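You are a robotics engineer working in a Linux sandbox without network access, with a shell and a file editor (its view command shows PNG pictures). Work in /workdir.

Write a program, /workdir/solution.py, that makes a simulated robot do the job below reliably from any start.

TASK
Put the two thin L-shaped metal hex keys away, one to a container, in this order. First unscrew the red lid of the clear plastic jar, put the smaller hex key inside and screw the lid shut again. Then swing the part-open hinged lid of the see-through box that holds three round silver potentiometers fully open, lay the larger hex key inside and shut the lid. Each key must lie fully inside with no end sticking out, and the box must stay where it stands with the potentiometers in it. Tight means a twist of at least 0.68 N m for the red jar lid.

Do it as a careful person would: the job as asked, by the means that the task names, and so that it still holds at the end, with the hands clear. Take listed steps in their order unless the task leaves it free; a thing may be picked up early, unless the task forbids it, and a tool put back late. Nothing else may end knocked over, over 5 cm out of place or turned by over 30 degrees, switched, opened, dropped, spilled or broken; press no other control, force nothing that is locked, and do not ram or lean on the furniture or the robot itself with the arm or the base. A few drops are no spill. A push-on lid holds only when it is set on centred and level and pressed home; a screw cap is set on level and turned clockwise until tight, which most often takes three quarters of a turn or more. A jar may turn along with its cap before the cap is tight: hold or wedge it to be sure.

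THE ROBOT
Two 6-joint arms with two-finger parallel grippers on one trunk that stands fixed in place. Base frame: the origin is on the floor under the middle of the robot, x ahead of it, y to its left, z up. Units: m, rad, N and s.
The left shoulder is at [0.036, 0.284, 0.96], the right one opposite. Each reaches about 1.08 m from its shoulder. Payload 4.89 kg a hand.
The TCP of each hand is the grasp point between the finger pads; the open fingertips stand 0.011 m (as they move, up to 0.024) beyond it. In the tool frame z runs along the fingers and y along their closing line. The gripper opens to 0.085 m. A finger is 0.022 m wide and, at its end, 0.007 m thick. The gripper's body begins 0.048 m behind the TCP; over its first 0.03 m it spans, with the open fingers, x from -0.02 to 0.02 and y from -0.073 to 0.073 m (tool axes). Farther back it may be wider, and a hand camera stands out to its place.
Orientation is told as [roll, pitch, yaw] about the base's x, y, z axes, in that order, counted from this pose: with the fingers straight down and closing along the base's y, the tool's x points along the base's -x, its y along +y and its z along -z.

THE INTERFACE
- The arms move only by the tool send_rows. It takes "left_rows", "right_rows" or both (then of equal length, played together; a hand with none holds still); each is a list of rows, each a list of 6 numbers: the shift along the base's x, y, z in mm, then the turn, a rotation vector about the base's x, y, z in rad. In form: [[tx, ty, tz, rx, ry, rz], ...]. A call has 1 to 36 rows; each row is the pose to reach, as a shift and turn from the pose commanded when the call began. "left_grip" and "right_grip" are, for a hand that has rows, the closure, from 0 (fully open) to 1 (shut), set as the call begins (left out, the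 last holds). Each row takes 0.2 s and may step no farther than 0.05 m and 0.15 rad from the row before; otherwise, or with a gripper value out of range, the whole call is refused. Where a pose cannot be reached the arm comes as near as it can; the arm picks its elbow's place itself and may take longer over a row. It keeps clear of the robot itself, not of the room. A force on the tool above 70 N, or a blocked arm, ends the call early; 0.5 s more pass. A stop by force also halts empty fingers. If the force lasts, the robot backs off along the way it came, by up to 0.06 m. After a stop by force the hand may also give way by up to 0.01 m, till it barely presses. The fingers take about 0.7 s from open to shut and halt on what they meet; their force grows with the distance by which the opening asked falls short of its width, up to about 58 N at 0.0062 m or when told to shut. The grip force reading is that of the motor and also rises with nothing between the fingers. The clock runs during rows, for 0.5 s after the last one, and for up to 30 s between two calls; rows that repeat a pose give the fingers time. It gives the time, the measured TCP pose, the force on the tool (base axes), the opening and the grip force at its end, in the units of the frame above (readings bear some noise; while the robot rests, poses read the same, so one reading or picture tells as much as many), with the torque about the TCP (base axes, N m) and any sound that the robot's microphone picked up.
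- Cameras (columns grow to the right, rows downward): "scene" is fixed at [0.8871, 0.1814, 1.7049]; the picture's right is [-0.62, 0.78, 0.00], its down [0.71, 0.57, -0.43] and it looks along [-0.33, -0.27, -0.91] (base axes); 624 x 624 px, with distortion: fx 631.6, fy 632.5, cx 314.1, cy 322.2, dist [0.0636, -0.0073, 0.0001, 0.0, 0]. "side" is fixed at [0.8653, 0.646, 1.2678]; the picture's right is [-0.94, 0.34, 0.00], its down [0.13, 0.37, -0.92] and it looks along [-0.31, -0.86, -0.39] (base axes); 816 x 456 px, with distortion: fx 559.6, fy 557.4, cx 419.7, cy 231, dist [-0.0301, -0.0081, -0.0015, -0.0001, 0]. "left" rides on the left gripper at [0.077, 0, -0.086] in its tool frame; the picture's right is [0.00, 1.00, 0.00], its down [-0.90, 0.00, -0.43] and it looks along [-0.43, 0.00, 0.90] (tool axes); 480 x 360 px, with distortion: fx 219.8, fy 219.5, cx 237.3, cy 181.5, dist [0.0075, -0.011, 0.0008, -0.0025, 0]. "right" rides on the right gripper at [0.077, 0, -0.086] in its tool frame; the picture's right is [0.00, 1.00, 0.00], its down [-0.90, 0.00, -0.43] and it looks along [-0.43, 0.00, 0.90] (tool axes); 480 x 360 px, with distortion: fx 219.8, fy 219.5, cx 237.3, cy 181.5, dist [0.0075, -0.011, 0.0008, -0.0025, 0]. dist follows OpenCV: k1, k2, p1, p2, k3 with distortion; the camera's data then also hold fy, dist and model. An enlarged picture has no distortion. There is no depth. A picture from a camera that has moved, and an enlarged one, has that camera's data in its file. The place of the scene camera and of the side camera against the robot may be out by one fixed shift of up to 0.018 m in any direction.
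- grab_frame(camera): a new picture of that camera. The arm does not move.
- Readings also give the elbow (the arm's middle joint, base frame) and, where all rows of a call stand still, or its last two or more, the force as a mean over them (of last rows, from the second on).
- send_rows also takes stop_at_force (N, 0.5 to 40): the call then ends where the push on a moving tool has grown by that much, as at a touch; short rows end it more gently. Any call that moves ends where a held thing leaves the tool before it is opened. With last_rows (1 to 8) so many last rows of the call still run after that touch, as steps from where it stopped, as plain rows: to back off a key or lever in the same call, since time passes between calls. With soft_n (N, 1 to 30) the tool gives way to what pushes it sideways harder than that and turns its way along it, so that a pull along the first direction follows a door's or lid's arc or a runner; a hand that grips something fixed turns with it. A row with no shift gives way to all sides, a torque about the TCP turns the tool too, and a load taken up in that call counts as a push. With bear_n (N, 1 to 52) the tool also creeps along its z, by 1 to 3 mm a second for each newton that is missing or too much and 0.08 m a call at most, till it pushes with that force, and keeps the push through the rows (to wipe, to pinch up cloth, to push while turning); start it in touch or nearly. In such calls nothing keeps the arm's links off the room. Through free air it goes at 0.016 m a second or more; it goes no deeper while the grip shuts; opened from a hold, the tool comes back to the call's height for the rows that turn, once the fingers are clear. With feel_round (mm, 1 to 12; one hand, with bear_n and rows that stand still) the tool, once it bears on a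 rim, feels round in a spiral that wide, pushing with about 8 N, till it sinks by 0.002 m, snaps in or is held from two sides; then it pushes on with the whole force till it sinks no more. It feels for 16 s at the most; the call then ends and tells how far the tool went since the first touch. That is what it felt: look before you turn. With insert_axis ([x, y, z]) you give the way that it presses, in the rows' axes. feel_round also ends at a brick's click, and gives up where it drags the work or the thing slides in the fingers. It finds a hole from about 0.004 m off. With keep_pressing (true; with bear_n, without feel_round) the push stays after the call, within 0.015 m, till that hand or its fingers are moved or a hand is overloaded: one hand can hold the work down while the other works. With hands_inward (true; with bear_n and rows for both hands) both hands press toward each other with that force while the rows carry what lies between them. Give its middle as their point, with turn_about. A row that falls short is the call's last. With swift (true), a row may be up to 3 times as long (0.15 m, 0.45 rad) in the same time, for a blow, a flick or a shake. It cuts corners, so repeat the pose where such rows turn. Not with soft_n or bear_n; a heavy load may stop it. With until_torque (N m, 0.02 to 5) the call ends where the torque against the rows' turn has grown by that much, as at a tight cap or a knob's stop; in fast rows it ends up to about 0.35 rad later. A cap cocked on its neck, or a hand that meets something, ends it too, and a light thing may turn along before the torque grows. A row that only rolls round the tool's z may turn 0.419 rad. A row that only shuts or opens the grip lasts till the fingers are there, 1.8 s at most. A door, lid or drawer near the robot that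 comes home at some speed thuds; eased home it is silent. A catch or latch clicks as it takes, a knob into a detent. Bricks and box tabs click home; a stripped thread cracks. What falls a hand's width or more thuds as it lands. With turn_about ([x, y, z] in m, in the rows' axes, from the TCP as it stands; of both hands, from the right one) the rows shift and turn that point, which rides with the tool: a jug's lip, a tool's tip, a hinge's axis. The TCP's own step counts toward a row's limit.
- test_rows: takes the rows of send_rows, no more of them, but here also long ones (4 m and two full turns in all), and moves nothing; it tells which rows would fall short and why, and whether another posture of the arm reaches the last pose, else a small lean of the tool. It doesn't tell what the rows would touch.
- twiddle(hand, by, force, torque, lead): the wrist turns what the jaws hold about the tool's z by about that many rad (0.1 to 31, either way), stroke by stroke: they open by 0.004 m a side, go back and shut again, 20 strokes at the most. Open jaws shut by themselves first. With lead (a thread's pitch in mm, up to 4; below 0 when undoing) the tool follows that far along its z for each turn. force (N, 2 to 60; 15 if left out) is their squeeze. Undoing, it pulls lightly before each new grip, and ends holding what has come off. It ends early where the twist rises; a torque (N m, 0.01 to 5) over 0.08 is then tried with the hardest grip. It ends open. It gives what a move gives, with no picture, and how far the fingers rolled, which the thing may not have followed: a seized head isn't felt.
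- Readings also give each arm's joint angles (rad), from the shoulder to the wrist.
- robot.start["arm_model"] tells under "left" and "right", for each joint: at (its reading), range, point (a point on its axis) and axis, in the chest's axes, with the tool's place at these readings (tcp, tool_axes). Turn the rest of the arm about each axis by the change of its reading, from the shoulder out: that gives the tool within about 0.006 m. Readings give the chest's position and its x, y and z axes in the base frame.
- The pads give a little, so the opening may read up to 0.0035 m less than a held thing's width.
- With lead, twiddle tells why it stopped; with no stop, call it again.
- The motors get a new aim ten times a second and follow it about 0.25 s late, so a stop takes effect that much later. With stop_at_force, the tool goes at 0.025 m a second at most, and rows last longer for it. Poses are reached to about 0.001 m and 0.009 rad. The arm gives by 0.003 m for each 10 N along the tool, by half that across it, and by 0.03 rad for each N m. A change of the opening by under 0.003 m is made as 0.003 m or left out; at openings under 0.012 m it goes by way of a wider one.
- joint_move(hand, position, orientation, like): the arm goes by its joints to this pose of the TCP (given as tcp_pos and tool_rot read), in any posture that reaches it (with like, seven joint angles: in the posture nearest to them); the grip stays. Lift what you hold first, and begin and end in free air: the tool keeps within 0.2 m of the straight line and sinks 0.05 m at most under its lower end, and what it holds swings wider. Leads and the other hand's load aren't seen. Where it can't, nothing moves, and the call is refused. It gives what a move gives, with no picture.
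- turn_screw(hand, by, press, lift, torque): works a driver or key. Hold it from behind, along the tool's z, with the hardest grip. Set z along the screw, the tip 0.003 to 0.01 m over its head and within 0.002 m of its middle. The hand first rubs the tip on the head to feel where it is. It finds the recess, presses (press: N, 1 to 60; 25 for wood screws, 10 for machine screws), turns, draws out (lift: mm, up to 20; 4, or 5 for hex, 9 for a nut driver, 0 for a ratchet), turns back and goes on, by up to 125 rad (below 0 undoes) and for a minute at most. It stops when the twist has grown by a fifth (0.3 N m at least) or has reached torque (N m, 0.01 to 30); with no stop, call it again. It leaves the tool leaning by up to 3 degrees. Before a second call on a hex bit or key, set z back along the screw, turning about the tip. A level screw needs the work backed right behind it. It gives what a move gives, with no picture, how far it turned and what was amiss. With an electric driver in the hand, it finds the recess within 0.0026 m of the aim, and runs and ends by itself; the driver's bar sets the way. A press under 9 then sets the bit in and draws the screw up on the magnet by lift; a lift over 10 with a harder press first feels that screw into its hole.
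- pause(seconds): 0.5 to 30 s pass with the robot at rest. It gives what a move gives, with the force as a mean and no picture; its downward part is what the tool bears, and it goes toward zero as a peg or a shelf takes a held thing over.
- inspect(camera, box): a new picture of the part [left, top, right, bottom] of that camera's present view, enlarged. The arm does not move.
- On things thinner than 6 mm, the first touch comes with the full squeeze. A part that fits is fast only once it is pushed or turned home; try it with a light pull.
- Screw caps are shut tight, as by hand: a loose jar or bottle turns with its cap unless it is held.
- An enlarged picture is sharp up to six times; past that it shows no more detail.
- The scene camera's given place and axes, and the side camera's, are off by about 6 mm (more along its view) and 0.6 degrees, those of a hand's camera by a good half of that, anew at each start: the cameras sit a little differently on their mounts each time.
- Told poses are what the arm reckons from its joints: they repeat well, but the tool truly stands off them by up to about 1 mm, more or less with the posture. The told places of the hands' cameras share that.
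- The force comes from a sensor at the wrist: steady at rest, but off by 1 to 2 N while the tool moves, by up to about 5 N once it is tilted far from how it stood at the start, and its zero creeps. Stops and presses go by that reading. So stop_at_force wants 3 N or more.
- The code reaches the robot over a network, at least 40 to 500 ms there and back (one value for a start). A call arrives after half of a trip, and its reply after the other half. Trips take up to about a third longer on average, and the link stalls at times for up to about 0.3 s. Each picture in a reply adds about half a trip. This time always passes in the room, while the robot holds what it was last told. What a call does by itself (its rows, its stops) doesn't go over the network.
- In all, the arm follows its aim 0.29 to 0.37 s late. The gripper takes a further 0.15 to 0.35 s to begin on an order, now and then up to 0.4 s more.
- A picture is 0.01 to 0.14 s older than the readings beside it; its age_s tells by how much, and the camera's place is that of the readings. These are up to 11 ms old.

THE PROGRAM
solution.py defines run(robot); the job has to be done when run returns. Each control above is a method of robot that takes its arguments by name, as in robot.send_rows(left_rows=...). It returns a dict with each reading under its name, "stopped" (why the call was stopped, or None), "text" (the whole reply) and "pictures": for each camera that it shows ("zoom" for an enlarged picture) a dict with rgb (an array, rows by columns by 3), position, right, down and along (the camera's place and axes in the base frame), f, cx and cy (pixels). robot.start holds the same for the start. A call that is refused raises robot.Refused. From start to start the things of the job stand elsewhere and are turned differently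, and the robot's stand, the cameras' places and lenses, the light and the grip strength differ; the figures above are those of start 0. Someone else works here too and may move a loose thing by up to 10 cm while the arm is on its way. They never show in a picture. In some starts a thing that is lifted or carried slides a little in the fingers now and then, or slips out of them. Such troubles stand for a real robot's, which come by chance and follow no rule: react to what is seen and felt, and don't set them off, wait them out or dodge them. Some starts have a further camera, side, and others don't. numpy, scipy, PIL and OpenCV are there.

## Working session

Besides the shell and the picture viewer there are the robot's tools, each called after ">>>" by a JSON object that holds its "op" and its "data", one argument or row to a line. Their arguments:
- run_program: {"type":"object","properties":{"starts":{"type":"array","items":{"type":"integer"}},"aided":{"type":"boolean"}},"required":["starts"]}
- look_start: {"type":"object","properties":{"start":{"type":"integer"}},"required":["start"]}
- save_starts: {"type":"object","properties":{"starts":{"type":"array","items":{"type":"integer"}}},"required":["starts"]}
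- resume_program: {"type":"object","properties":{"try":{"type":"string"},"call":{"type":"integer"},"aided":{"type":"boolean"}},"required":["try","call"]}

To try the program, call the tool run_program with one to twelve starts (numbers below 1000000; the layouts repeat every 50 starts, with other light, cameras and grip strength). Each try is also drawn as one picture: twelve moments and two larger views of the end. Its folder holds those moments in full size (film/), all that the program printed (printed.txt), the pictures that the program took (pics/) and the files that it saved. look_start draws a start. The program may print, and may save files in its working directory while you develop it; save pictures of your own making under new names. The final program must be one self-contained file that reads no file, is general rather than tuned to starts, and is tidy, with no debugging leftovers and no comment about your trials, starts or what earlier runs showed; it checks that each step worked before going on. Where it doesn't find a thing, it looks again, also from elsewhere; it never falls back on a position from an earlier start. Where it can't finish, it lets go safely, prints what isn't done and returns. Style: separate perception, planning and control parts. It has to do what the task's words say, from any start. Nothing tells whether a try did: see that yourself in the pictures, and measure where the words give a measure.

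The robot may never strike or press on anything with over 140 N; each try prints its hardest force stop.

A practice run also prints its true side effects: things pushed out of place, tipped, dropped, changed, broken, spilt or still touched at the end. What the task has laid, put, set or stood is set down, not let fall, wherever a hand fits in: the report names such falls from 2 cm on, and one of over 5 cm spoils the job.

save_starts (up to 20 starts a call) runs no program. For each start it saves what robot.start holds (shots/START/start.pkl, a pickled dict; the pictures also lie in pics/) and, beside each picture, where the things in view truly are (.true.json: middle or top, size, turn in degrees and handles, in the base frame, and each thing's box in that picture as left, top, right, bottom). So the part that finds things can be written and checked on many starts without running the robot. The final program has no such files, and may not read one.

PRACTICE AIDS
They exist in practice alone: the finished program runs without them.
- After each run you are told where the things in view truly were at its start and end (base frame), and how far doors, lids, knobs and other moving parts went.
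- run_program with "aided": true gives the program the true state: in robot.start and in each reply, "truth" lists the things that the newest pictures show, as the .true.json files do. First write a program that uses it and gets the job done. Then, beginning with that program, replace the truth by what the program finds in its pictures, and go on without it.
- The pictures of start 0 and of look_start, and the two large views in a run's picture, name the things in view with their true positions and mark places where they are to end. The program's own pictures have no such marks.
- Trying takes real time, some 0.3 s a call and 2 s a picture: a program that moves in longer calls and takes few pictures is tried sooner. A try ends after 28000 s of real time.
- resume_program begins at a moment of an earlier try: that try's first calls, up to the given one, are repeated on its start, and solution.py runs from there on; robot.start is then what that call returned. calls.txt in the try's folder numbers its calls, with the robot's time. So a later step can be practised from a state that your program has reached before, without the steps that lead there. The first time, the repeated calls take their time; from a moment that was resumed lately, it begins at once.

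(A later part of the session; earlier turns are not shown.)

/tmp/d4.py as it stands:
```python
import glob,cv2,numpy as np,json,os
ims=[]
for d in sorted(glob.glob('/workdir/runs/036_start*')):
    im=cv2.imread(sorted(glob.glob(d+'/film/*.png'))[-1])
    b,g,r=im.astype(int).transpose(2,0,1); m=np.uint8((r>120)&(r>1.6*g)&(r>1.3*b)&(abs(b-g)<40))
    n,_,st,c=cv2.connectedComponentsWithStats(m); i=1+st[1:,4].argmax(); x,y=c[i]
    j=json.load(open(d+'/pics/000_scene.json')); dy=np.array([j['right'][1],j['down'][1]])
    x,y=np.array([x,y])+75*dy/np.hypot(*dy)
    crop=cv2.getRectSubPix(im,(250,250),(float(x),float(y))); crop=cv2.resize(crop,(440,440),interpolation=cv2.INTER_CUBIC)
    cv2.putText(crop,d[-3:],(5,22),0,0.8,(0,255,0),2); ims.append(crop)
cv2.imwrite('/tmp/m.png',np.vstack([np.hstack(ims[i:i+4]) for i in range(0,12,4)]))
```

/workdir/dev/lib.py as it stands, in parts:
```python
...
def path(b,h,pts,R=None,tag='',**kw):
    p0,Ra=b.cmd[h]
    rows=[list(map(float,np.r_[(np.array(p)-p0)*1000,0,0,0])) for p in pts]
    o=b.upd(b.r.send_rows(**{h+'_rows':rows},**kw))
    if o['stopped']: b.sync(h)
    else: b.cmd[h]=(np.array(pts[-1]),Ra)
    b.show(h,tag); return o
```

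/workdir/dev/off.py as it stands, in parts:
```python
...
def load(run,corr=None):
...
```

View /tmp/m.png

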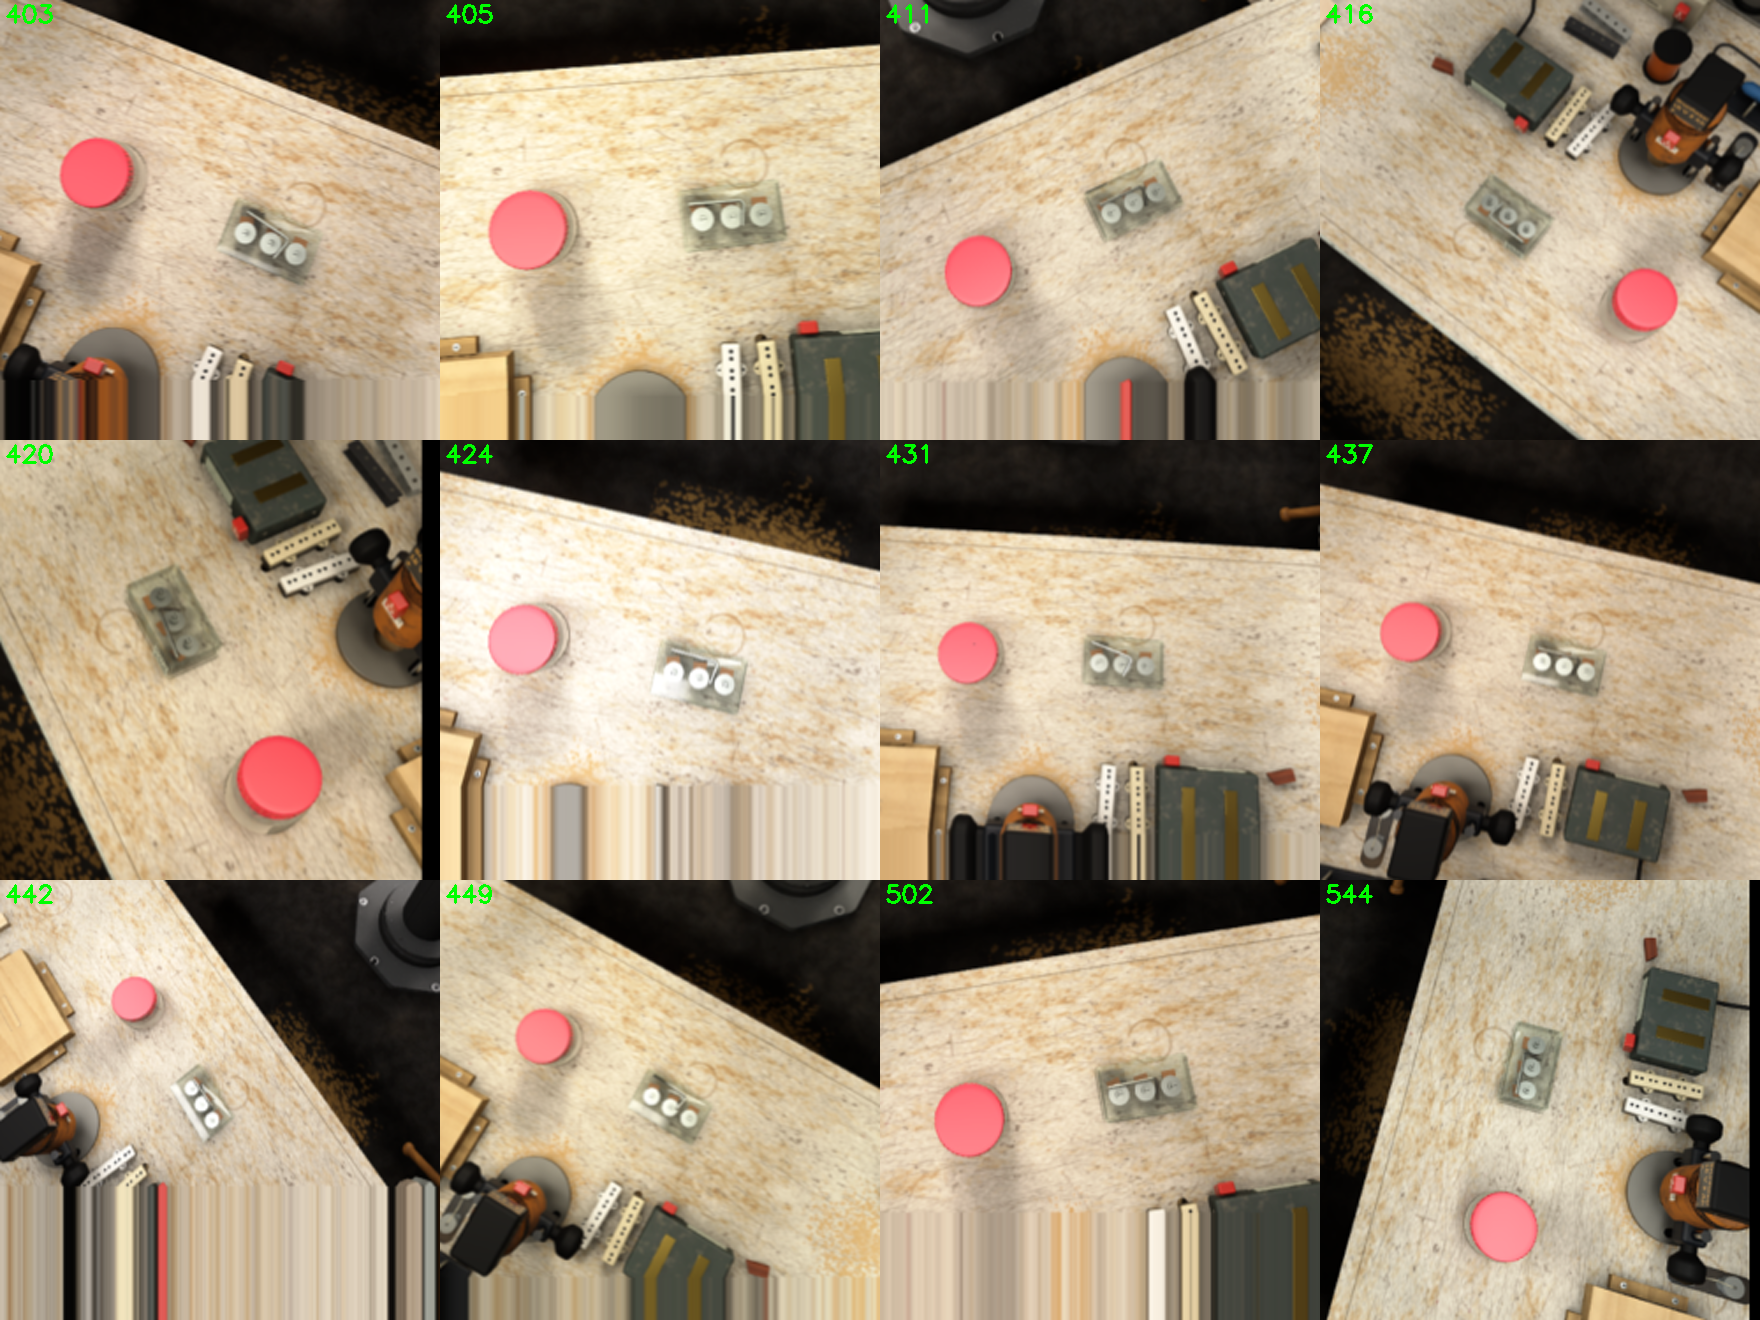

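View /workdir/runs/036_start405/film.png

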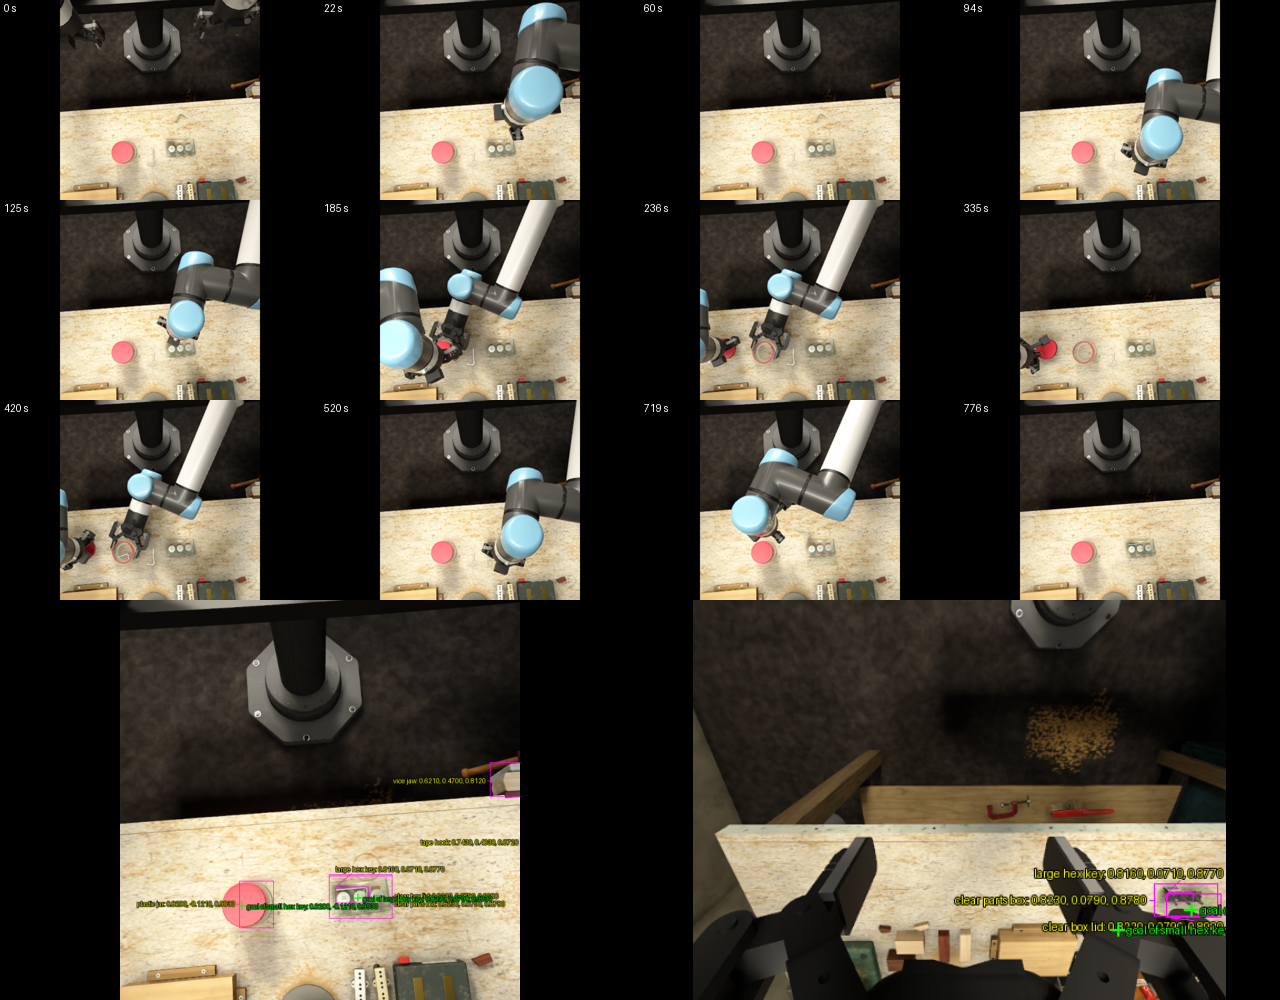

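>>> {"op": "run_program", "data": {
  "starts": [606,608,612,615,618,622,626,630,633,639,643,646],
  "aided": false
}}

```text
start 606: the program ran to its end; ended at 749 s after 323 calls; force stops 0; side effects: none; picture: runs/037_start606/film.png
truly, at the start (base frame, m): plastic jar middle [0.77, -0.17, 0.903], turned -90.0 degrees; small hex key middle [0.857, -0.126, 0.862], turned 22.0 degrees; clear box lid middle [0.781, 0.03, 0.922], turned to 49.7 degrees (shut 0.0, open 120.0); large hex key middle [0.715, 0.134, 0.862], turned -18.0 degrees; clear parts box middle [0.77, 0.03, 0.878], turned -90.0 degrees; red jar lid middle [0.77, -0.17, 0.94], turned -90.0 degrees
truly, at the end (base frame, m): plastic jar middle [0.77, -0.172, 0.903], turned -92.0 degrees; small hex key middle [0.79, -0.173, 0.866], turned 145.0 degrees; clear box lid middle [0.769, 0.03, 0.898], turned to -0.0 degrees (shut 0.0, open 120.0); large hex key middle [0.768, 0.028, 0.877], turned 121.0 degrees; clear parts box middle [0.77, 0.03, 0.878], turned -90.0 degrees; vice jaw middle [0.571, 0.42, 0.812], slid to -0.0 (shut 0.0, open 0.1); tape hook middle [0.693, 0.352, 0.872], slid to -0.0 (shut 0.0, open 0.045); small tape measure middle [0.715, 0.384, 0.873], turned -90.0 degrees
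truly, parts that move: clear box lid turns from 0 (shut) to 120 (open) degrees: 49.7 at the start, -0 to 120 on the way, -0 at the end; long clamp head slides from -40 (shut) to 39 (open) mm: 0 at the start, 0 to 0 on the way, 0 at the end; long clamp jaw slides from -3 (shut) to 8 (open) mm: -0.5 at the start, -0.5 to -0.5 on the way, -0.5 at the end; vice jaw slides from 0 (shut) to 100 (open) mm: -0 at the start, -0 to -0 on the way, -0 at the end; tape hook slides from 0 (shut) to 45 (open) mm: -0 at the start, -0 to -0 on the way, -0 at the end; potentiometer shaft turns from 0 (shut) to 300 (open) degrees: -0 at the start, -0 to -0 on the way, 0 at the end; potentiometer shaft turns from 0 (shut) to 300 (open) degrees: 0 at the start, 0 to 0 on the way, 0 at the end; potentiometer shaft turns from 0 (shut) to 300 (open) degrees: -0 at the start, -0 to -0 on the way, 0 at the end
Done: find the things.
Done: open the jar.
Done: put the small key into the jar.
The jar lid is tightened with 1.07 N m.
Done: screw the jar shut.
Done: open the box.
Trouble with "lay the large key into the box": the left hand did not get to [0.758 0.029 0.928]: stopped in row 24 (left hand): the held thing left the tool; the commanded pose is now the measured one.
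Trouble with "lay the large key into the box": the large hex key is not in the left hand.
Done: lay the large key into the box.
Done: shut the box.
Done: draw the hands back.

start 608: the program ran to its end; ended at 767 s after 370 calls; force stops 0; side effects: none; picture: runs/037_start608/film.png
truly, at the start (base frame, m): plastic jar middle [0.82, -0.22, 0.903], turned -90.0 degrees; small hex key middle [0.768, -0.347, 0.862], turned -31.0 degrees; clear box lid middle [0.831, -0.02, 0.922], turned to 49.7 degrees (shut 0.0, open 120.0); large hex key middle [0.895, 0.082, 0.862], turned 7.0 degrees; clear parts box middle [0.82, -0.02, 0.878], turned -90.0 degrees; red jar lid middle [0.82, -0.22, 0.94], turned -90.0 degrees
truly, at the end (base frame, m): plastic jar middle [0.82, -0.222, 0.903], turned -92.0 degrees; small hex key middle [0.812, -0.218, 0.866], turned 71.0 degrees; clear box lid middle [0.819, -0.02, 0.898], turned to -0.0 degrees (shut 0.0, open 120.0); large hex key middle [0.816, -0.026, 0.877], turned 102.0 degrees; clear parts box middle [0.82, -0.02, 0.878], turned -90.0 degrees; vice jaw middle [0.621, 0.37, 0.812], slid to -0.0 (shut 0.0, open 0.1); long bar clamp middle [0.586, 0.594, 0.8], turned -90.0 degrees
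truly, parts that move: clear box lid turns from 0 (shut) to 120 (open) degrees: 49.7 at the start, -0 to 120 on the way, -0 at the end; long clamp head slides from -40 (shut) to 39 (open) mm: 0 at the start, 0 to 0 on the way, 0 at the end; long clamp jaw slides from -3 (shut) to 8 (open) mm: -0.5 at the start, -0.5 to -0.5 on the way, -0.5 at the end; vice jaw slides from 0 (shut) to 100 (open) mm: -0 at the start, -0 to -0 on the way, -0 at the end; potentiometer shaft turns from 0 (shut) to 300 (open) degrees: -0 at the start, -0 to -0 on the way, 0 at the end; tape hook slides from 0 (shut) to 45 (open) mm: -0 at the start, -0 to -0 on the way, -0 at the end; potentiometer shaft turns from 0 (shut) to 300 (open) degrees: 0 at the start, 0 to 0 on the way, 0 at the end; potentiometer shaft turns from 0 (shut) to 300 (open) degrees: -0 at the start, -0 to -0 on the way, 0 at the end
Done: find the things.
Done: open the jar.
Trouble with "put the small key into the jar": the right hand did not get to [ 0.817 -0.351  0.916]: stopped in row 14 (right hand): the held thing left the tool; the commanded pose is now the measured one.
Trouble with "put the small key into the jar": the small hex key is not in the right hand.
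Done: put the small key into the jar.
The jar lid is tightened with 1.05 N m.
Done: screw the jar shut.
Done: open the box.
Done: lay the large key into the box.
Done: shut the box.
Done: draw the hands back.

start 612: the program ran to its end; ended at 544 s after 240 calls; force stops 0; side effects: none; picture: runs/037_start612/film.png
truly, at the start (base frame, m): plastic jar middle [0.77, -0.17, 0.903], turned -90.0 degrees; small hex key middle [0.741, -0.304, 0.862], turned 78.0 degrees; clear box lid middle [0.781, 0.03, 0.922], turned to 49.7 degrees (shut 0.0, open 120.0); large hex key middle [0.796, 0.235, 0.862], turned -27.0 degrees; clear parts box middle [0.77, 0.03, 0.878], turned -90.0 degrees
truly, at the end (base frame, m): plastic jar middle [0.77, -0.172, 0.903], turned -92.0 degrees; small hex key middle [0.785, -0.178, 0.866], turned 127.0 degrees; clear box lid middle [0.769, 0.03, 0.898], turned to -0.0 degrees (shut 0.0, open 120.0); large hex key middle [0.768, 0.021, 0.877], turned 112.0 degrees; clear parts box middle [0.77, 0.03, 0.878], turned -90.0 degrees; long clamp handle middle [0.553, 0.627, 1.015], turned to -100.0 degrees (shut -540.0, open 1440.0); long clamp head middle [0.561, 0.62, 0.947], slid to 0.0 (shut -0.04, open 0.039); long clamp jaw middle [0.546, 0.63, 0.911], slid to -0.0005 (shut -0.003, open 0.008); vice jaw middle [0.571, 0.42, 0.812], slid to -0.0 (shut 0.0, open 0.1); tape hook middle [0.693, 0.352, 0.872], slid to -0.0 (shut 0.0, open 0.045); small tape measure middle [0.715, 0.384, 0.873], turned -90.0 degrees; long bar clamp middle [0.536, 0.644, 0.8], turned -90.0 degrees; long bass pickup middle [0.398, 0.816, 0.929], turned -90.0 degrees; black bass bridge middle [0.346, 0.778, 0.915],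 turned -87.0 degrees
truly, parts that move: clear box lid turns from 0 (shut) to 120 (open) degrees: 49.7 at the start, -0 to 118.8 on the way, -0 at the end; long clamp handle turns from -540 (shut) to 1440 (open) degrees: -100 at the start, -100 to -100 on the way, -100 at the end; long clamp head slides from -40 (shut) to 39 (open) mm: 0 at the start, 0 to 0 on the way, 0 at the end; long clamp jaw slides from -3 (shut) to 8 (open) mm: -0.5 at the start, -0.5 to -0.5 on the way, -0.5 at the end; vice jaw slides from 0 (shut) to 100 (open) mm: -0 at the start, -0 to -0 on the way, -0 at the end; tape hook slides from 0 (shut) to 45 (open) mm: -0 at the start, -0 to -0 on the way, -0 at the end; tester switch turns from -12 (shut) to 12 (open) degrees: -12 at the start, -12 to -12 on the way, -12 at the end; router switch turns from -12 (shut) to 12 (open) degrees: -12 at the start, -12 to -12 on the way, -12 at the end
Done: find the things.
Done: open the jar.
Done: put the small key into the jar.
The jar lid is tightened with 1.06 N m.
Done: screw the jar shut.
Done: open the box.
Done: lay the large key into the box.
Done: shut the box.
Done: draw the hands back.

start 615: the program ran to its end; ended at 604 s after 267 calls; force stops 0; side effects: none; picture: runs/037_start615/film.png
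truly, at the start (base frame, m): plastic jar middle [0.82, -0.12, 0.903], turned -90.0 degrees; small hex key middle [0.894, 0.079, 0.862], turned 38.0 degrees; clear box lid middle [0.831, 0.08, 0.922], turned to 49.7 degrees (shut 0.0, open 120.0); large hex key middle [0.734, 0.243, 0.862], turned 5.0 degrees; clear parts box middle [0.82, 0.08, 0.878], turned -90.0 degrees
truly, at the end (base frame, m): plastic jar middle [0.821, -0.118, 0.903], turned -91.0 degrees; small hex key middle [0.834, -0.117, 0.866], turned 101.0 degrees; clear box lid middle [0.819, 0.08, 0.898], turned to -0.0 degrees (shut 0.0, open 120.0); large hex key middle [0.821, 0.075, 0.874], turned 117.0 degrees; clear parts box middle [0.82, 0.08, 0.878], turned -90.0 degrees; vice jaw middle [0.621, 0.47, 0.812], slid to -0.0 (shut 0.0, open 0.1); tape hook middle [0.743, 0.403, 0.872], slid to -0.0 (shut 0.0, open 0.045)
truly, parts that move: clear box lid turns from 0 (shut) to 120 (open) degrees: 49.7 at the start, -0 to 120 on the way, -0 at the end; long clamp head slides from -40 (shut) to 39 (open) mm: 0 at the start, 0 to 0 on the way, 0 at the end; long clamp jaw slides from -3 (shut) to 8 (open) mm: -0.5 at the start, -0.5 to -0.5 on the way, -0.5 at the end; vice jaw slides from 0 (shut) to 100 (open) mm: -0 at the start, -0 to -0 on the way, -0 at the end; tape hook slides from 0 (shut) to 45 (open) mm: -0 at the start, -0 to -0 on the way, -0 at the end; potentiometer shaft turns from 0 (shut) to 300 (open) degrees: -0 at the start, -0 to -0 on the way, 0 at the end; potentiometer shaft turns from 0 (shut) to 300 (open) degrees: 0 at the start, 0 to 0 on the way, 0 at the end; potentiometer shaft turns from 0 (shut) to 300 (open) degrees: -0 at the start, -0 to -0 on the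 way, 0 at the end
Done: find the things.
Done: open the jar.
Done: put the small key into the jar.
The jar lid is tightened with 1.05 N m.
Done: screw the jar shut.
Done: open the box.
Done: lay the large key into the box.
Done: shut the box.
Done: draw the hands back.

start 618: the program ran to its end; ended at 744 s after 368 calls; force stops 0; side effects: none; picture: runs/037_start618/film.png
truly, at the start (base frame, m): plastic jar middle [0.82, -0.17, 0.903], turned -90.0 degrees; small hex key middle [0.708, -0.038, 0.862], turned -147.0 degrees; clear box lid middle [0.831, 0.03, 0.922], turned to 49.7 degrees (shut 0.0, open 120.0); large hex key middle [0.75, 0.207, 0.862], turned 110.0 degrees; clear parts box middle [0.82, 0.03, 0.878], turned -90.0 degrees; red jar lid middle [0.82, -0.17, 0.94], turned -90.0 degrees
truly, at the end (base frame, m): plastic jar middle [0.82, -0.171, 0.903], turned -92.0 degrees; small hex key middle [0.826, -0.176, 0.866], turned 98.0 degrees; clear box lid middle [0.819, 0.03, 0.898], turned to -0.0 degrees (shut 0.0, open 120.0); large hex key middle [0.818, 0.021, 0.877], turned 122.0 degrees; clear parts box middle [0.82, 0.03, 0.878], turned -90.0 degrees; vice jaw middle [0.621, 0.42, 0.812], slid to -0.0 (shut 0.0, open 0.1)
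truly, parts that move: clear box lid turns from 0 (shut) to 120 (open) degrees: 49.7 at the start, -0 to 119.7 on the way, -0 at the end; long clamp head slides from -40 (shut) to 39 (open) mm: 0 at the start, 0 to 0 on the way, 0 at the end; long clamp jaw slides from -3 (shut) to 8 (open) mm: -0.5 at the start, -0.5 to -0.5 on the way, -0.5 at the end; vice jaw slides from 0 (shut) to 100 (open) mm: -0 at the start, -0 to -0 on the way, -0 at the end; potentiometer shaft turns from 0 (shut) to 300 (open) degrees: -0 at the start, -0 to -0 on the way, 0 at the end; potentiometer shaft turns from 0 (shut) to 300 (open) degrees: 0 at the start, 0 to 0 on the way, 0 at the end; potentiometer shaft turns from 0 (shut) to 300 (open) degrees: -0 at the start, -0 to -0 on the way, 0 at the end; tape hook slides from 0 (shut) to 45 (open) mm: -0 at the start, -0 to -0 on the way, -0 at the end
Done: find the things.
Done: open the jar.
Trouble with "put the small key into the jar": the right hand did not get to [ 0.79  -0.34   0.918]: stopped in row 17 (right hand): the held thing left the tool; the commanded pose is now the measured one.
Trouble with "put the small key into the jar": the right hand did not get to [ 0.79  -0.34   0.918]: stopped in row 24 (right hand): the held thing left the tool; the commanded pose is now the measured one.
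Done: put the small key into the jar.
The jar lid is tightened with 1.06 N m.
Done: screw the jar shut.
Done: open the box.
Trouble with "lay the large key into the box": the left hand did not get to [0.81  0.024 0.93 ]: stopped in row 9 (left hand): the held thing left the tool; the commanded pose is now the measured one.
Trouble with "lay the large key into the box": the large hex key is not in the left hand.
Done: lay the large key into the box.
Done: shut the box.
Done: draw the hands back.

start 622: the program ran to its end; ended at 673 s after 310 calls; force stops 0; side effects: none; picture: runs/037_start622/film.png
truly, at the start (base frame, m): plastic jar middle [0.87, -0.17, 0.903], turned -90.0 degrees; small hex key middle [0.935, 0.108, 0.862], turned 13.0 degrees; clear box lid middle [0.881, 0.03, 0.922], turned to 49.7 degrees (shut 0.0, open 120.0); large hex key middle [0.887, 0.175, 0.862], turned -138.0 degrees; clear parts box middle [0.87, 0.03, 0.878], turned -90.0 degrees; red jar lid middle [0.87, -0.17, 0.94], turned -90.0 degrees
truly, at the end (base frame, m): plastic jar middle [0.869, -0.171, 0.903], turned -93.0 degrees; small hex key middle [0.869, -0.183, 0.866], turned 99.0 degrees; clear box lid middle [0.869, 0.03, 0.898], turned to -0.0 degrees (shut 0.0, open 120.0); large hex key middle [0.844, 0.03, 0.875], turned 90.0 degrees; clear parts box middle [0.87, 0.03, 0.878], turned -90.0 degrees; vice jaw middle [0.671, 0.42, 0.812], slid to -0.0 (shut 0.0, open 0.1)
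truly, parts that move: clear box lid turns from 0 (shut) to 120 (open) degrees: 49.7 at the start, -0 to 120 on the way, -0 at the end; long clamp handle turns from -540 (shut) to 1440 (open) degrees: -100 at the start, -100 to -100 on the way, -100 at the end; long clamp head slides from -40 (shut) to 39 (open) mm: 0 at the start, 0 to 0 on the way, 0 at the end; long clamp jaw slides from -3 (shut) to 8 (open) mm: -0.5 at the start, -0.5 to -0.5 on the way, -0.5 at the end; vice jaw slides from 0 (shut) to 100 (open) mm: -0 at the start, -0 to -0 on the way, -0 at the end; potentiometer shaft turns from 0 (shut) to 300 (open) degrees: -0 at the start, -0 to -0 on the way, 0 at the end; potentiometer shaft turns from 0 (shut) to 300 (open) degrees: 0 at the start, 0 to 0 on the way, 0 at the end; potentiometer shaft turns from 0 (shut) to 300 (open) degrees: -0 at the start, -0 to -0 on the way, 0 at the end
Done: find the things.
Done: open the jar.
Trouble with "put the small key into the jar": the left hand did not get to [0.758 0.086 0.9  ]: stopped in row 22 (left hand): the held thing left the tool; the commanded pose is now the measured one.
Done: put the small key into the jar.
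The jar lid is tightened with 1.12 N m.
Done: screw the jar shut.
Done: open the box.
Done: lay the large key into the box.
Done: shut the box.
Done: draw the hands back.

start 626: the program ran to its end; ended at 599 s after 251 calls; force stops 0; side effects: none; picture: runs/037_start626/film.png
truly, at the start (base frame, m): plastic jar middle [0.77, -0.12, 0.903], turned -90.0 degrees; small hex key middle [0.871, -0.07, 0.862], turned -25.0 degrees; clear box lid middle [0.781, 0.08, 0.922], turned to 49.7 degrees (shut 0.0, open 120.0); large hex key middle [0.849, 0.169, 0.862], turned 168.0 degrees; clear parts box middle [0.77, 0.08, 0.878], turned -90.0 degrees; red jar lid middle [0.77, -0.12, 0.94], turned -90.0 degrees; tape hook middle [0.693, 0.402, 0.872], slid to -0.0 (shut 0.0, open 0.045); potentiometer shaft middle [0.773, 0.112, 0.887], turned to -0.0 degrees (shut 0.0, open 300.0); potentiometer shaft middle [0.773, 0.081, 0.887], turned to 0.0 degrees (shut 0.0, open 300.0); volume potentiometer middle [0.77, 0.112, 0.873], turned -90.0 degrees; small tape measure middle [0.715, 0.434, 0.873], turned -90.0 degrees; potentiometer shaft middle [0.773, 0.05, 0.887], turned to -0.0 degrees (shut 0.0, open 300.0); volume potentiometer middle [0.77, 0.08, 0.873], turned -82.0 degrees; volume potentiometer middle [0.77, 0.049, 0.873], turned -74.0 degrees; vice jaw middle [0.571, 0.47, 0.812], slid to -0.0 (shut 0.0, open 0.1)
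truly, at the end (base frame, m): plastic jar middle [0.77, -0.121, 0.903], turned -91.0 degrees; small hex key middle [0.755, -0.117, 0.866], turned -150.0 degrees; clear box lid middle [0.769, 0.08, 0.898], turned to -0.0 degrees (shut 0.0, open 120.0); large hex key middle [0.756, 0.075, 0.866], turned 121.0 degrees; clear parts box middle [0.77, 0.08, 0.878], turned -90.0 degrees; long clamp handle middle [0.553, 0.677, 1.015], turned to -100.0 degrees (shut -540.0, open 1440.0); long clamp head middle [0.561, 0.67, 0.947], slid to 0.0 (shut -0.04, open 0.039); long clamp jaw middle [0.546, 0.68, 0.911], slid to -0.0005 (shut -0.003, open 0.008); vice jaw middle [0.571, 0.47, 0.812], slid to -0.0 (shut 0.0, open 0.1); tape hook middle [0.693, 0.402, 0.872], slid to -0.0 (shut 0.0, open 0.045); small tape measure middle [0.715, 0.434, 0.873], turned -90.0 degrees; vice handle middle [0.57, 0.462, 0.767], turned to -0.0 degrees (shut 0.0, open 4500.0)
truly, parts that move: clear box lid turns from 0 (shut) to 120 (open) degrees: 49.7 at the start, -0 to 120 on the way, -0 at the end; tape hook slides from 0 (shut) to 45 (open) mm: -0 at the start, -0 to -0 on the way, -0 at the end; potentiometer shaft turns from 0 (shut) to 300 (open) degrees: -0 at the start, -0 to -0 on the way, 0 at the end; potentiometer shaft turns from 0 (shut) to 300 (open) degrees: 0 at the start, 0 to 0 on the way, 0 at the end; potentiometer shaft turns from 0 (shut) to 300 (open) degrees: -0 at the start, -0 to -0 on the way, 0 at the end; vice jaw slides from 0 (shut) to 100 (open) mm: -0 at the start, -0 to -0 on the way, -0 at the end; long clamp handle turns from -540 (shut) to 1440 (open) degrees: -100 at the start, -100 to -100 on the way, -100 at the end; long clamp head slides from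 -40 (shut) to 39 (open) mm: 0 at the start, 0 to 0 on the way, 0 at the end
Done: find the things.
Done: open the jar.
Done: put the small key into the jar.
The jar lid is tightened with 1.06 N m.
Done: screw the jar shut.
Done: open the box.
Done: lay the large key into the box.
Done: shut the box.
Done: draw the hands back.

start 630: the program ran to its end; ended at 627 s after 268 calls; force stops 0; side effects: none; picture: runs/037_start630/film.png
truly, at the start (base frame, m): plastic jar middle [0.82, -0.17, 0.903], turned -90.0 degrees; small hex key middle [0.673, 0.045, 0.862], turned -63.0 degrees; clear box lid middle [0.831, 0.03, 0.922], turned to 49.7 degrees (shut 0.0, open 120.0); large hex key middle [0.764, 0.14, 0.862], turned -76.0 degrees; clear parts box middle [0.82, 0.03, 0.878], turned -90.0 degrees
truly, at the end (base frame, m): plastic jar middle [0.82, -0.171, 0.903], turned -91.0 degrees; small hex key middle [0.817, -0.171, 0.866], turned 41.0 degrees; clear box lid middle [0.819, 0.03, 0.898], turned to -0.0 degrees (shut 0.0, open 120.0); large hex key middle [0.818, 0.031, 0.877], turned 122.0 degrees; clear parts box middle [0.82, 0.03, 0.878], turned -90.0 degrees; long clamp handle middle [0.603, 0.627, 1.015], turned to -100.0 degrees (shut -540.0, open 1440.0); vice jaw middle [0.621, 0.42, 0.812], slid to -0.0 (shut 0.0, open 0.1)
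truly, parts that move: clear box lid turns from 0 (shut) to 120 (open) degrees: 49.7 at the start, -0 to 119.4 on the way, -0 at the end; long clamp handle turns from -540 (shut) to 1440 (open) degrees: -100 at the start, -100 to -100 on the way, -100 at the end; long clamp head slides from -40 (shut) to 39 (open) mm: 0 at the start, 0 to 0 on the way, 0 at the end; long clamp jaw slides from -3 (shut) to 8 (open) mm: -0.5 at the start, -0.5 to -0.5 on the way, -0.5 at the end; vice jaw slides from 0 (shut) to 100 (open) mm: -0 at the start, -0 to -0 on the way, -0 at the end; tape hook slides from 0 (shut) to 45 (open) mm: -0 at the start, -0 to -0 on the way, -0 at the end; tester switch turns from -12 (shut) to 12 (open) degrees: -12 at the start, -12 to -12 on the way, -12 at the end; router switch turns from -12 (shut) to 12 (open) degrees: -12 at the start, -12 to -12 on the way, -12 at the end
Done: find the things.
Done: open the jar.
Trouble with "put the small key into the jar": the right hand did not get to [ 0.753 -0.287  0.919]: stopped in row 22 (right hand): the held thing left the tool; the commanded pose is now the measured one.
Done: put the small key into the jar.
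The jar lid is tightened with 1.06 N m.
Done: screw the jar shut.
Done: open the box.
Done: lay the large key into the box.
Done: shut the box.
Done: draw the hands back.

start 633: the program ran to its end; ended at 1058 s after 475 calls; force stops 0; side effects: none; picture: runs/037_start633/film.png
truly, at the start (base frame, m): plastic jar middle [0.82, -0.17, 0.903], turned -90.0 degrees; small hex key middle [0.913, -0.121, 0.862], turned -52.0 degrees; clear box lid middle [0.831, 0.03, 0.922], turned to 49.7 degrees (shut 0.0, open 120.0); large hex key middle [0.857, 0.158, 0.862], turned -170.0 degrees; clear parts box middle [0.82, 0.03, 0.878], turned -90.0 degrees; red jar lid middle [0.82, -0.17, 0.94], turned -90.0 degrees; tape hook middle [0.743, 0.352, 0.872], slid to -0.0 (shut 0.0, open 0.045); long clamp handle middle [0.603, 0.627, 1.015], turned to -100.0 degrees (shut -540.0, open 1440.0); vice jaw middle [0.621, 0.42, 0.812], slid to -0.0 (shut 0.0, open 0.1); small tape measure middle [0.765, 0.384, 0.873], turned -90.0 degrees
truly, at the end (base frame, m): plastic jar middle [0.82, -0.171, 0.903], turned -93.0 degrees; small hex key middle [0.803, -0.159, 0.866], turned -77.0 degrees; clear box lid middle [0.819, 0.03, 0.898], turned to -0.0 degrees (shut 0.0, open 120.0); large hex key middle [0.819, 0.025, 0.874], turned 91.0 degrees; clear parts box middle [0.82, 0.03, 0.878], turned -90.0 degrees; vice jaw middle [0.621, 0.42, 0.812], slid to -0.0 (shut 0.0, open 0.1)
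truly, parts that move: clear box lid turns from 0 (shut) to 120 (open) degrees: 49.7 at the start, -0 to 120 on the way, -0 at the end; tape hook slides from 0 (shut) to 45 (open) mm: -0 at the start, -0 to -0 on the way, -0 at the end; long clamp handle turns from -540 (shut) to 1440 (open) degrees: -100 at the start, -100 to -100 on the way, -100 at the end; vice jaw slides from 0 (shut) to 100 (open) mm: -0 at the start, -0 to -0 on the way, -0 at the end; long clamp head slides from -40 (shut) to 39 (open) mm: 0 at the start, 0 to 0 on the way, 0 at the end; long clamp jaw slides from -3 (shut) to 8 (open) mm: -0.5 at the start, -0.5 to -0.5 on the way, -0.5 at the end; potentiometer shaft turns from 0 (shut) to 300 (open) degrees: -0 at the start, -0 to -0 on the way, 0 at the end; potentiometer shaft turns from 0 (shut) to 300 (open) degrees: 0 at the start, 0 to 0 on the way, 0 at the end
Done: find the things.
Done: open the jar.
Trouble with "put the small key into the jar": the jar has been moved.
Done: put the small key into the jar.
Trouble with "screw the jar shut": the jar lid does not get tight.
Trouble with "screw the jar shut": no free way for the right arm to [ 0.827 -0.097  0.985].
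Trouble with "screw the jar shut": no free way for the right arm to [ 0.827 -0.097  0.985].
The jar lid is tightened with 1.05 N m.
Done: screw the jar shut.
Done: open the box.
Trouble with "lay the large key into the box": the left hand did not get to [0.812 0.028 0.93 ]: stopped in row 1 (left hand): the held thing left the tool; the commanded pose is now the measured one.
Done: lay the large key into the box.
Done: shut the box.
Done: draw the hands back.

start 639: the program ran to its end; ended at 620 s after 275 calls; force stops 0; side effects: none; picture: runs/037_start639/film.png
truly, at the start (base frame, m): plastic jar middle [0.82, -0.17, 0.903], turned -90.0 degrees; small hex key middle [0.838, 0.127, 0.862], turned -158.0 degrees; clear box lid middle [0.831, 0.03, 0.922], turned to 49.7 degrees (shut 0.0, open 120.0); large hex key middle [0.678, -0.026, 0.862], turned 179.0 degrees; clear parts box middle [0.82, 0.03, 0.878], turned -90.0 degrees; red jar lid middle [0.82, -0.17, 0.94], turned -90.0 degrees
truly, at the end (base frame, m): plastic jar middle [0.82, -0.17, 0.903], turned -92.0 degrees; small hex key middle [0.84, -0.172, 0.866], turned 142.0 degrees; clear box lid middle [0.819, 0.03, 0.898], turned to -0.0 degrees (shut 0.0, open 120.0); large hex key middle [0.818, 0.031, 0.877], turned 121.0 degrees; clear parts box middle [0.82, 0.03, 0.878], turned -90.0 degrees; vice jaw middle [0.621, 0.42, 0.812], slid to -0.0 (shut 0.0, open 0.1)
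truly, parts that move: clear box lid turns from 0 (shut) to 120 (open) degrees: 49.7 at the start, -0 to 120 on the way, -0 at the end; long clamp handle turns from -540 (shut) to 1440 (open) degrees: -100 at the start, -100 to -100 on the way, -100 at the end; long clamp head slides from -40 (shut) to 39 (open) mm: 0 at the start, 0 to 0 on the way, 0 at the end; long clamp jaw slides from -3 (shut) to 8 (open) mm: -0.5 at the start, -0.5 to -0.5 on the way, -0.5 at the end; vice jaw slides from 0 (shut) to 100 (open) mm: -0 at the start, -0 to -0 on the way, -0 at the end; potentiometer shaft turns from 0 (shut) to 300 (open) degrees: -0 at the start, -0 to -0 on the way, 0 at the end; potentiometer shaft turns from 0 (shut) to 300 (open) degrees: 0 at the start, 0 to 0 on the way, 0 at the end; potentiometer shaft turns from 0 (shut) to 300 (open) degrees: -0 at the start, -0 to -0 on the way, 0 at the end
Done: find the things.
Done: open the jar.
Done: put the small key into the jar.
The jar lid is tightened with 1.05 N m.
Done: screw the jar shut.
Done: open the box.
Done: lay the large key into the box.
Done: shut the box.
Done: draw the hands back.

start 643: the program ran to its end; ended at 638 s after 260 calls; force stops 0; side effects: none; picture: runs/037_start643/film.png
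truly, at the start (base frame, m): plastic jar middle [0.77, -0.12, 0.903], turned -90.0 degrees; small hex key middle [0.634, 0.042, 0.862], turned -100.0 degrees; clear box lid middle [0.781, 0.08, 0.922], turned to 49.7 degrees (shut 0.0, open 120.0); large hex key middle [0.662, -0.011, 0.862], turned 87.0 degrees; clear parts box middle [0.77, 0.08, 0.878], turned -90.0 degrees; red jar lid middle [0.77, -0.12, 0.94], turned -90.0 degrees
truly, at the end (base frame, m): plastic jar middle [0.77, -0.121, 0.903], turned -92.0 degrees; small hex key middle [0.776, -0.106, 0.866], turned 111.0 degrees; clear box lid middle [0.769, 0.08, 0.898], turned to -0.0 degrees (shut 0.0, open 120.0); large hex key middle [0.768, 0.071, 0.877], turned 123.0 degrees; clear parts box middle [0.77, 0.08, 0.878], turned -90.0 degrees; vice jaw middle [0.571, 0.47, 0.812], slid to -0.0 (shut 0.0, open 0.1); tape hook middle [0.693, 0.402, 0.872], slid to -0.0 (shut 0.0, open 0.045); small tape measure middle [0.715, 0.434, 0.873], turned -90.0 degrees; vice handle middle [0.57, 0.462, 0.767], turned to -0.0 degrees (shut 0.0, open 4500.0)
truly, parts that move: clear box lid turns from 0 (shut) to 120 (open) degrees: 49.7 at the start, -0 to 119.6 on the way, -0 at the end; long clamp head slides from -40 (shut) to 39 (open) mm: 0 at the start, 0 to 0 on the way, 0 at the end; long clamp jaw slides from -3 (shut) to 8 (open) mm: -0.5 at the start, -0.5 to -0.5 on the way, -0.5 at the end; vice jaw slides from 0 (shut) to 100 (open) mm: -0 at the start, -0 to -0 on the way, -0 at the end; vice handle turns from 0 (shut) to 4500 (open) degrees: -0 at the start, -0 to -0 on the way, -0 at the end; potentiometer shaft turns from 0 (shut) to 300 (open) degrees: -0 at the start, -0 to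 -0 on the way, 0 at the end; potentiometer shaft turns from 0 (shut) to 300 (open) degrees: 0 at the start, 0 to 0 on the way, 0 at the end; potentiometer shaft turns from 0 (shut) to 300 (open) degrees: -0 at the start, -0 to -0 on the way, 0 at the end
Done: find the things.
Done: open the jar.
Done: put the small key into the jar.
The jar lid is tightened with 1.06 N m.
Done: screw the jar shut.
Done: open the box.
Done: lay the large key into the box.
Done: shut the box.
Done: draw the hands back.

start 646: the program ran to its end; ended at 690 s after 268 calls; force stops 0; side effects: none; picture: runs/037_start646/film.png
truly, at the start (base frame, m): plastic jar middle [0.82, -0.22, 0.903], turned -90.0 degrees; small hex key middle [0.812, -0.337, 0.862], turned -73.0 degrees; clear box lid middle [0.831, -0.02, 0.922], turned to 49.7 degrees (shut 0.0, open 120.0); large hex key middle [0.825, 0.099, 0.862], turned -69.0 degrees; clear parts box middle [0.82, -0.02, 0.878], turned -90.0 degrees; red jar lid middle [0.82, -0.22, 0.94], turned -90.0 degrees
truly, at the end (base frame, m): plastic jar middle [0.82, -0.221, 0.903], turned -92.0 degrees; small hex key middle [0.835, -0.211, 0.866], turned 167.0 degrees; clear box lid middle [0.819, -0.02, 0.898], turned to -0.0 degrees (shut 0.0, open 120.0); large hex key middle [0.822, -0.026, 0.874], turned 120.0 degrees; clear parts box middle [0.82, -0.02, 0.878], turned -90.0 degrees; long clamp handle middle [0.603, 0.577, 1.015], turned to -100.0 degrees (shut -540.0, open 1440.0); long clamp head middle [0.611, 0.57, 0.947], slid to 0.0 (shut -0.04, open 0.039); long clamp jaw middle [0.596, 0.58, 0.911], slid to -0.0005 (shut -0.003, open 0.008); long bass pickup middle [0.448, 0.766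, 0.929], turned -90.0 degrees; black bass bridge middle [0.396, 0.728, 0.915], turned -87.0 degrees; vice jaw middle [0.621, 0.37, 0.812], slid to -0.0 (shut 0.0, open 0.1); long bar clamp middle [0.586, 0.594, 0.8], turned -90.0 degrees; oak routing template middle [0.547, 0.768, 0.912], turned -90.0 degrees; bass guitar body middle [0.555, 0.729, 0.893], turned -90.0 degrees
truly, parts that move: clear box lid turns from 0 (shut) to 120 (open) degrees: 49.7 at the start, -0 to 120 on the way, -0 at the end; long clamp handle turns from -540 (shut) to 1440 (open) degrees: -100 at the start, -100 to -100 on the way, -100 at the end; long clamp head slides from -40 (shut) to 39 (open) mm: 0 at the start, 0 to 0 on the way, 0 at the end; long clamp jaw slides from -3 (shut) to 8 (open) mm: -0.5 at the start, -0.5 to -0.5 on the way, -0.5 at the end; vice jaw slides from 0 (shut) to 100 (open) mm: -0 at the start, -0 to -0 on the way, -0 at the end; tape hook slides from 0 (shut) to 45 (open) mm: -0 at the start, -0 to -0 on the way, -0 at the end; potentiometer shaft turns from 0 (shut) to 300 (open) degrees: 0 at the start, 0 to 0 on the way, 0 at the end; potentiometer shaft turns from 0 (shut) to 300 (open) degrees: -0 at the start, -0 to -0 on the way, 0 at the end
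Done: find the things.
Done: open the jar.
Done: put the small key into the jar.
The jar lid is tightened with 1.06 N m.
Done: screw the jar shut.
Done: open the box.
Done: lay the large key into the box.
Done: shut the box.
Done: draw the hands back.
```

```bash
cd /workdir; cmp solution.py /tmp/solution_036.py && echo same; sed -i 's/036_start/037_start/' /tmp/d4.py; python /tmp/d4.py; cp /tmp/m.png /tmp/ends037.png
python - <<'E'
import glob,cv2,numpy as np,json,os
out=[]
def add(f,t):
    im=cv2.imread(f); im=cv2.resize(im,(400,int(400*im.shape[0]/im.shape[1]))); c=np.zeros((400,400,3),np.uint8); c[:min(400,len(im))]=im[:400]
    cv2.putText(c,t+' '+os.path.basename(f)[:3],(5,20),0,0.7,(0,255,0),2); out.append(c)
fs=[f for f in sorted(glob.glob('/workdir/runs/037_start622/pics/*zoom.png')) if json.load(open(f[:-3]+'json'))['position'][2]<1.5]
for f in fs[-4:]: add(f,'622')
cv2.imwrite('/tmp/k622.png',np.hstack(out))
E
ls runs/037_start633/pics | grep png | tr '\n' ' ' | cut -c600-2200
```

```text
same
om.png 148_zoom.png 164_zoom.png 165_zoom.png 167_zoom.png 168_zoom.png 170_zoom.png 172_zoom.png 174_zoom.png 177_zoom.png 179_zoom.png 181_zoom.png 183_zoom.png 184_zoom.png 185_zoom.png 186_zoom.png 187_zoom.png 188_zoom.png 189_zoom.png 194_zoom.png 208_zoom.png 209_zoom.png 217_zoom.png 224_zoom.png 225_zoom.png 230_zoom.png 232_zoom.png 238_zoom.png 240_zoom.png 243_zoom.png 300_zoom.png 305_zoom.png 307_zoom.png 312_zoom.png 321_zoom.png 325_zoom.png 327_zoom.png 333_zoom.png 341_zoom.png 342_zoom.png 347_zoom.png 358_zoom.png 359_zoom.png 364_zoom.png 366_zoom.png 371_zoom.png 374_zoom.png 407_zoom.png 409_zoom.png 414_zoom.png 416_zoom.png 419_zoom.png 455_zoom.png 458_zoom.png 465_zoom.png 466_zoom.png 468_zoom.png 471_zoom.png 473_zoom.png 474_zoom.png 475_zoom.png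 476_zoom.png 477_zoom.png 478_zoom.png 479_zoom.png 482_zoom.png 495_zoom.png 498_zoom.png 499_zoom.png 500_zoom.png 501_zoom.png 502_zoom.png 505_zoom.png 507_zoom.png 509_zoom.png 511_zoom.png 516_zoom.png 517_zoom.png 526_zoom.png 
```

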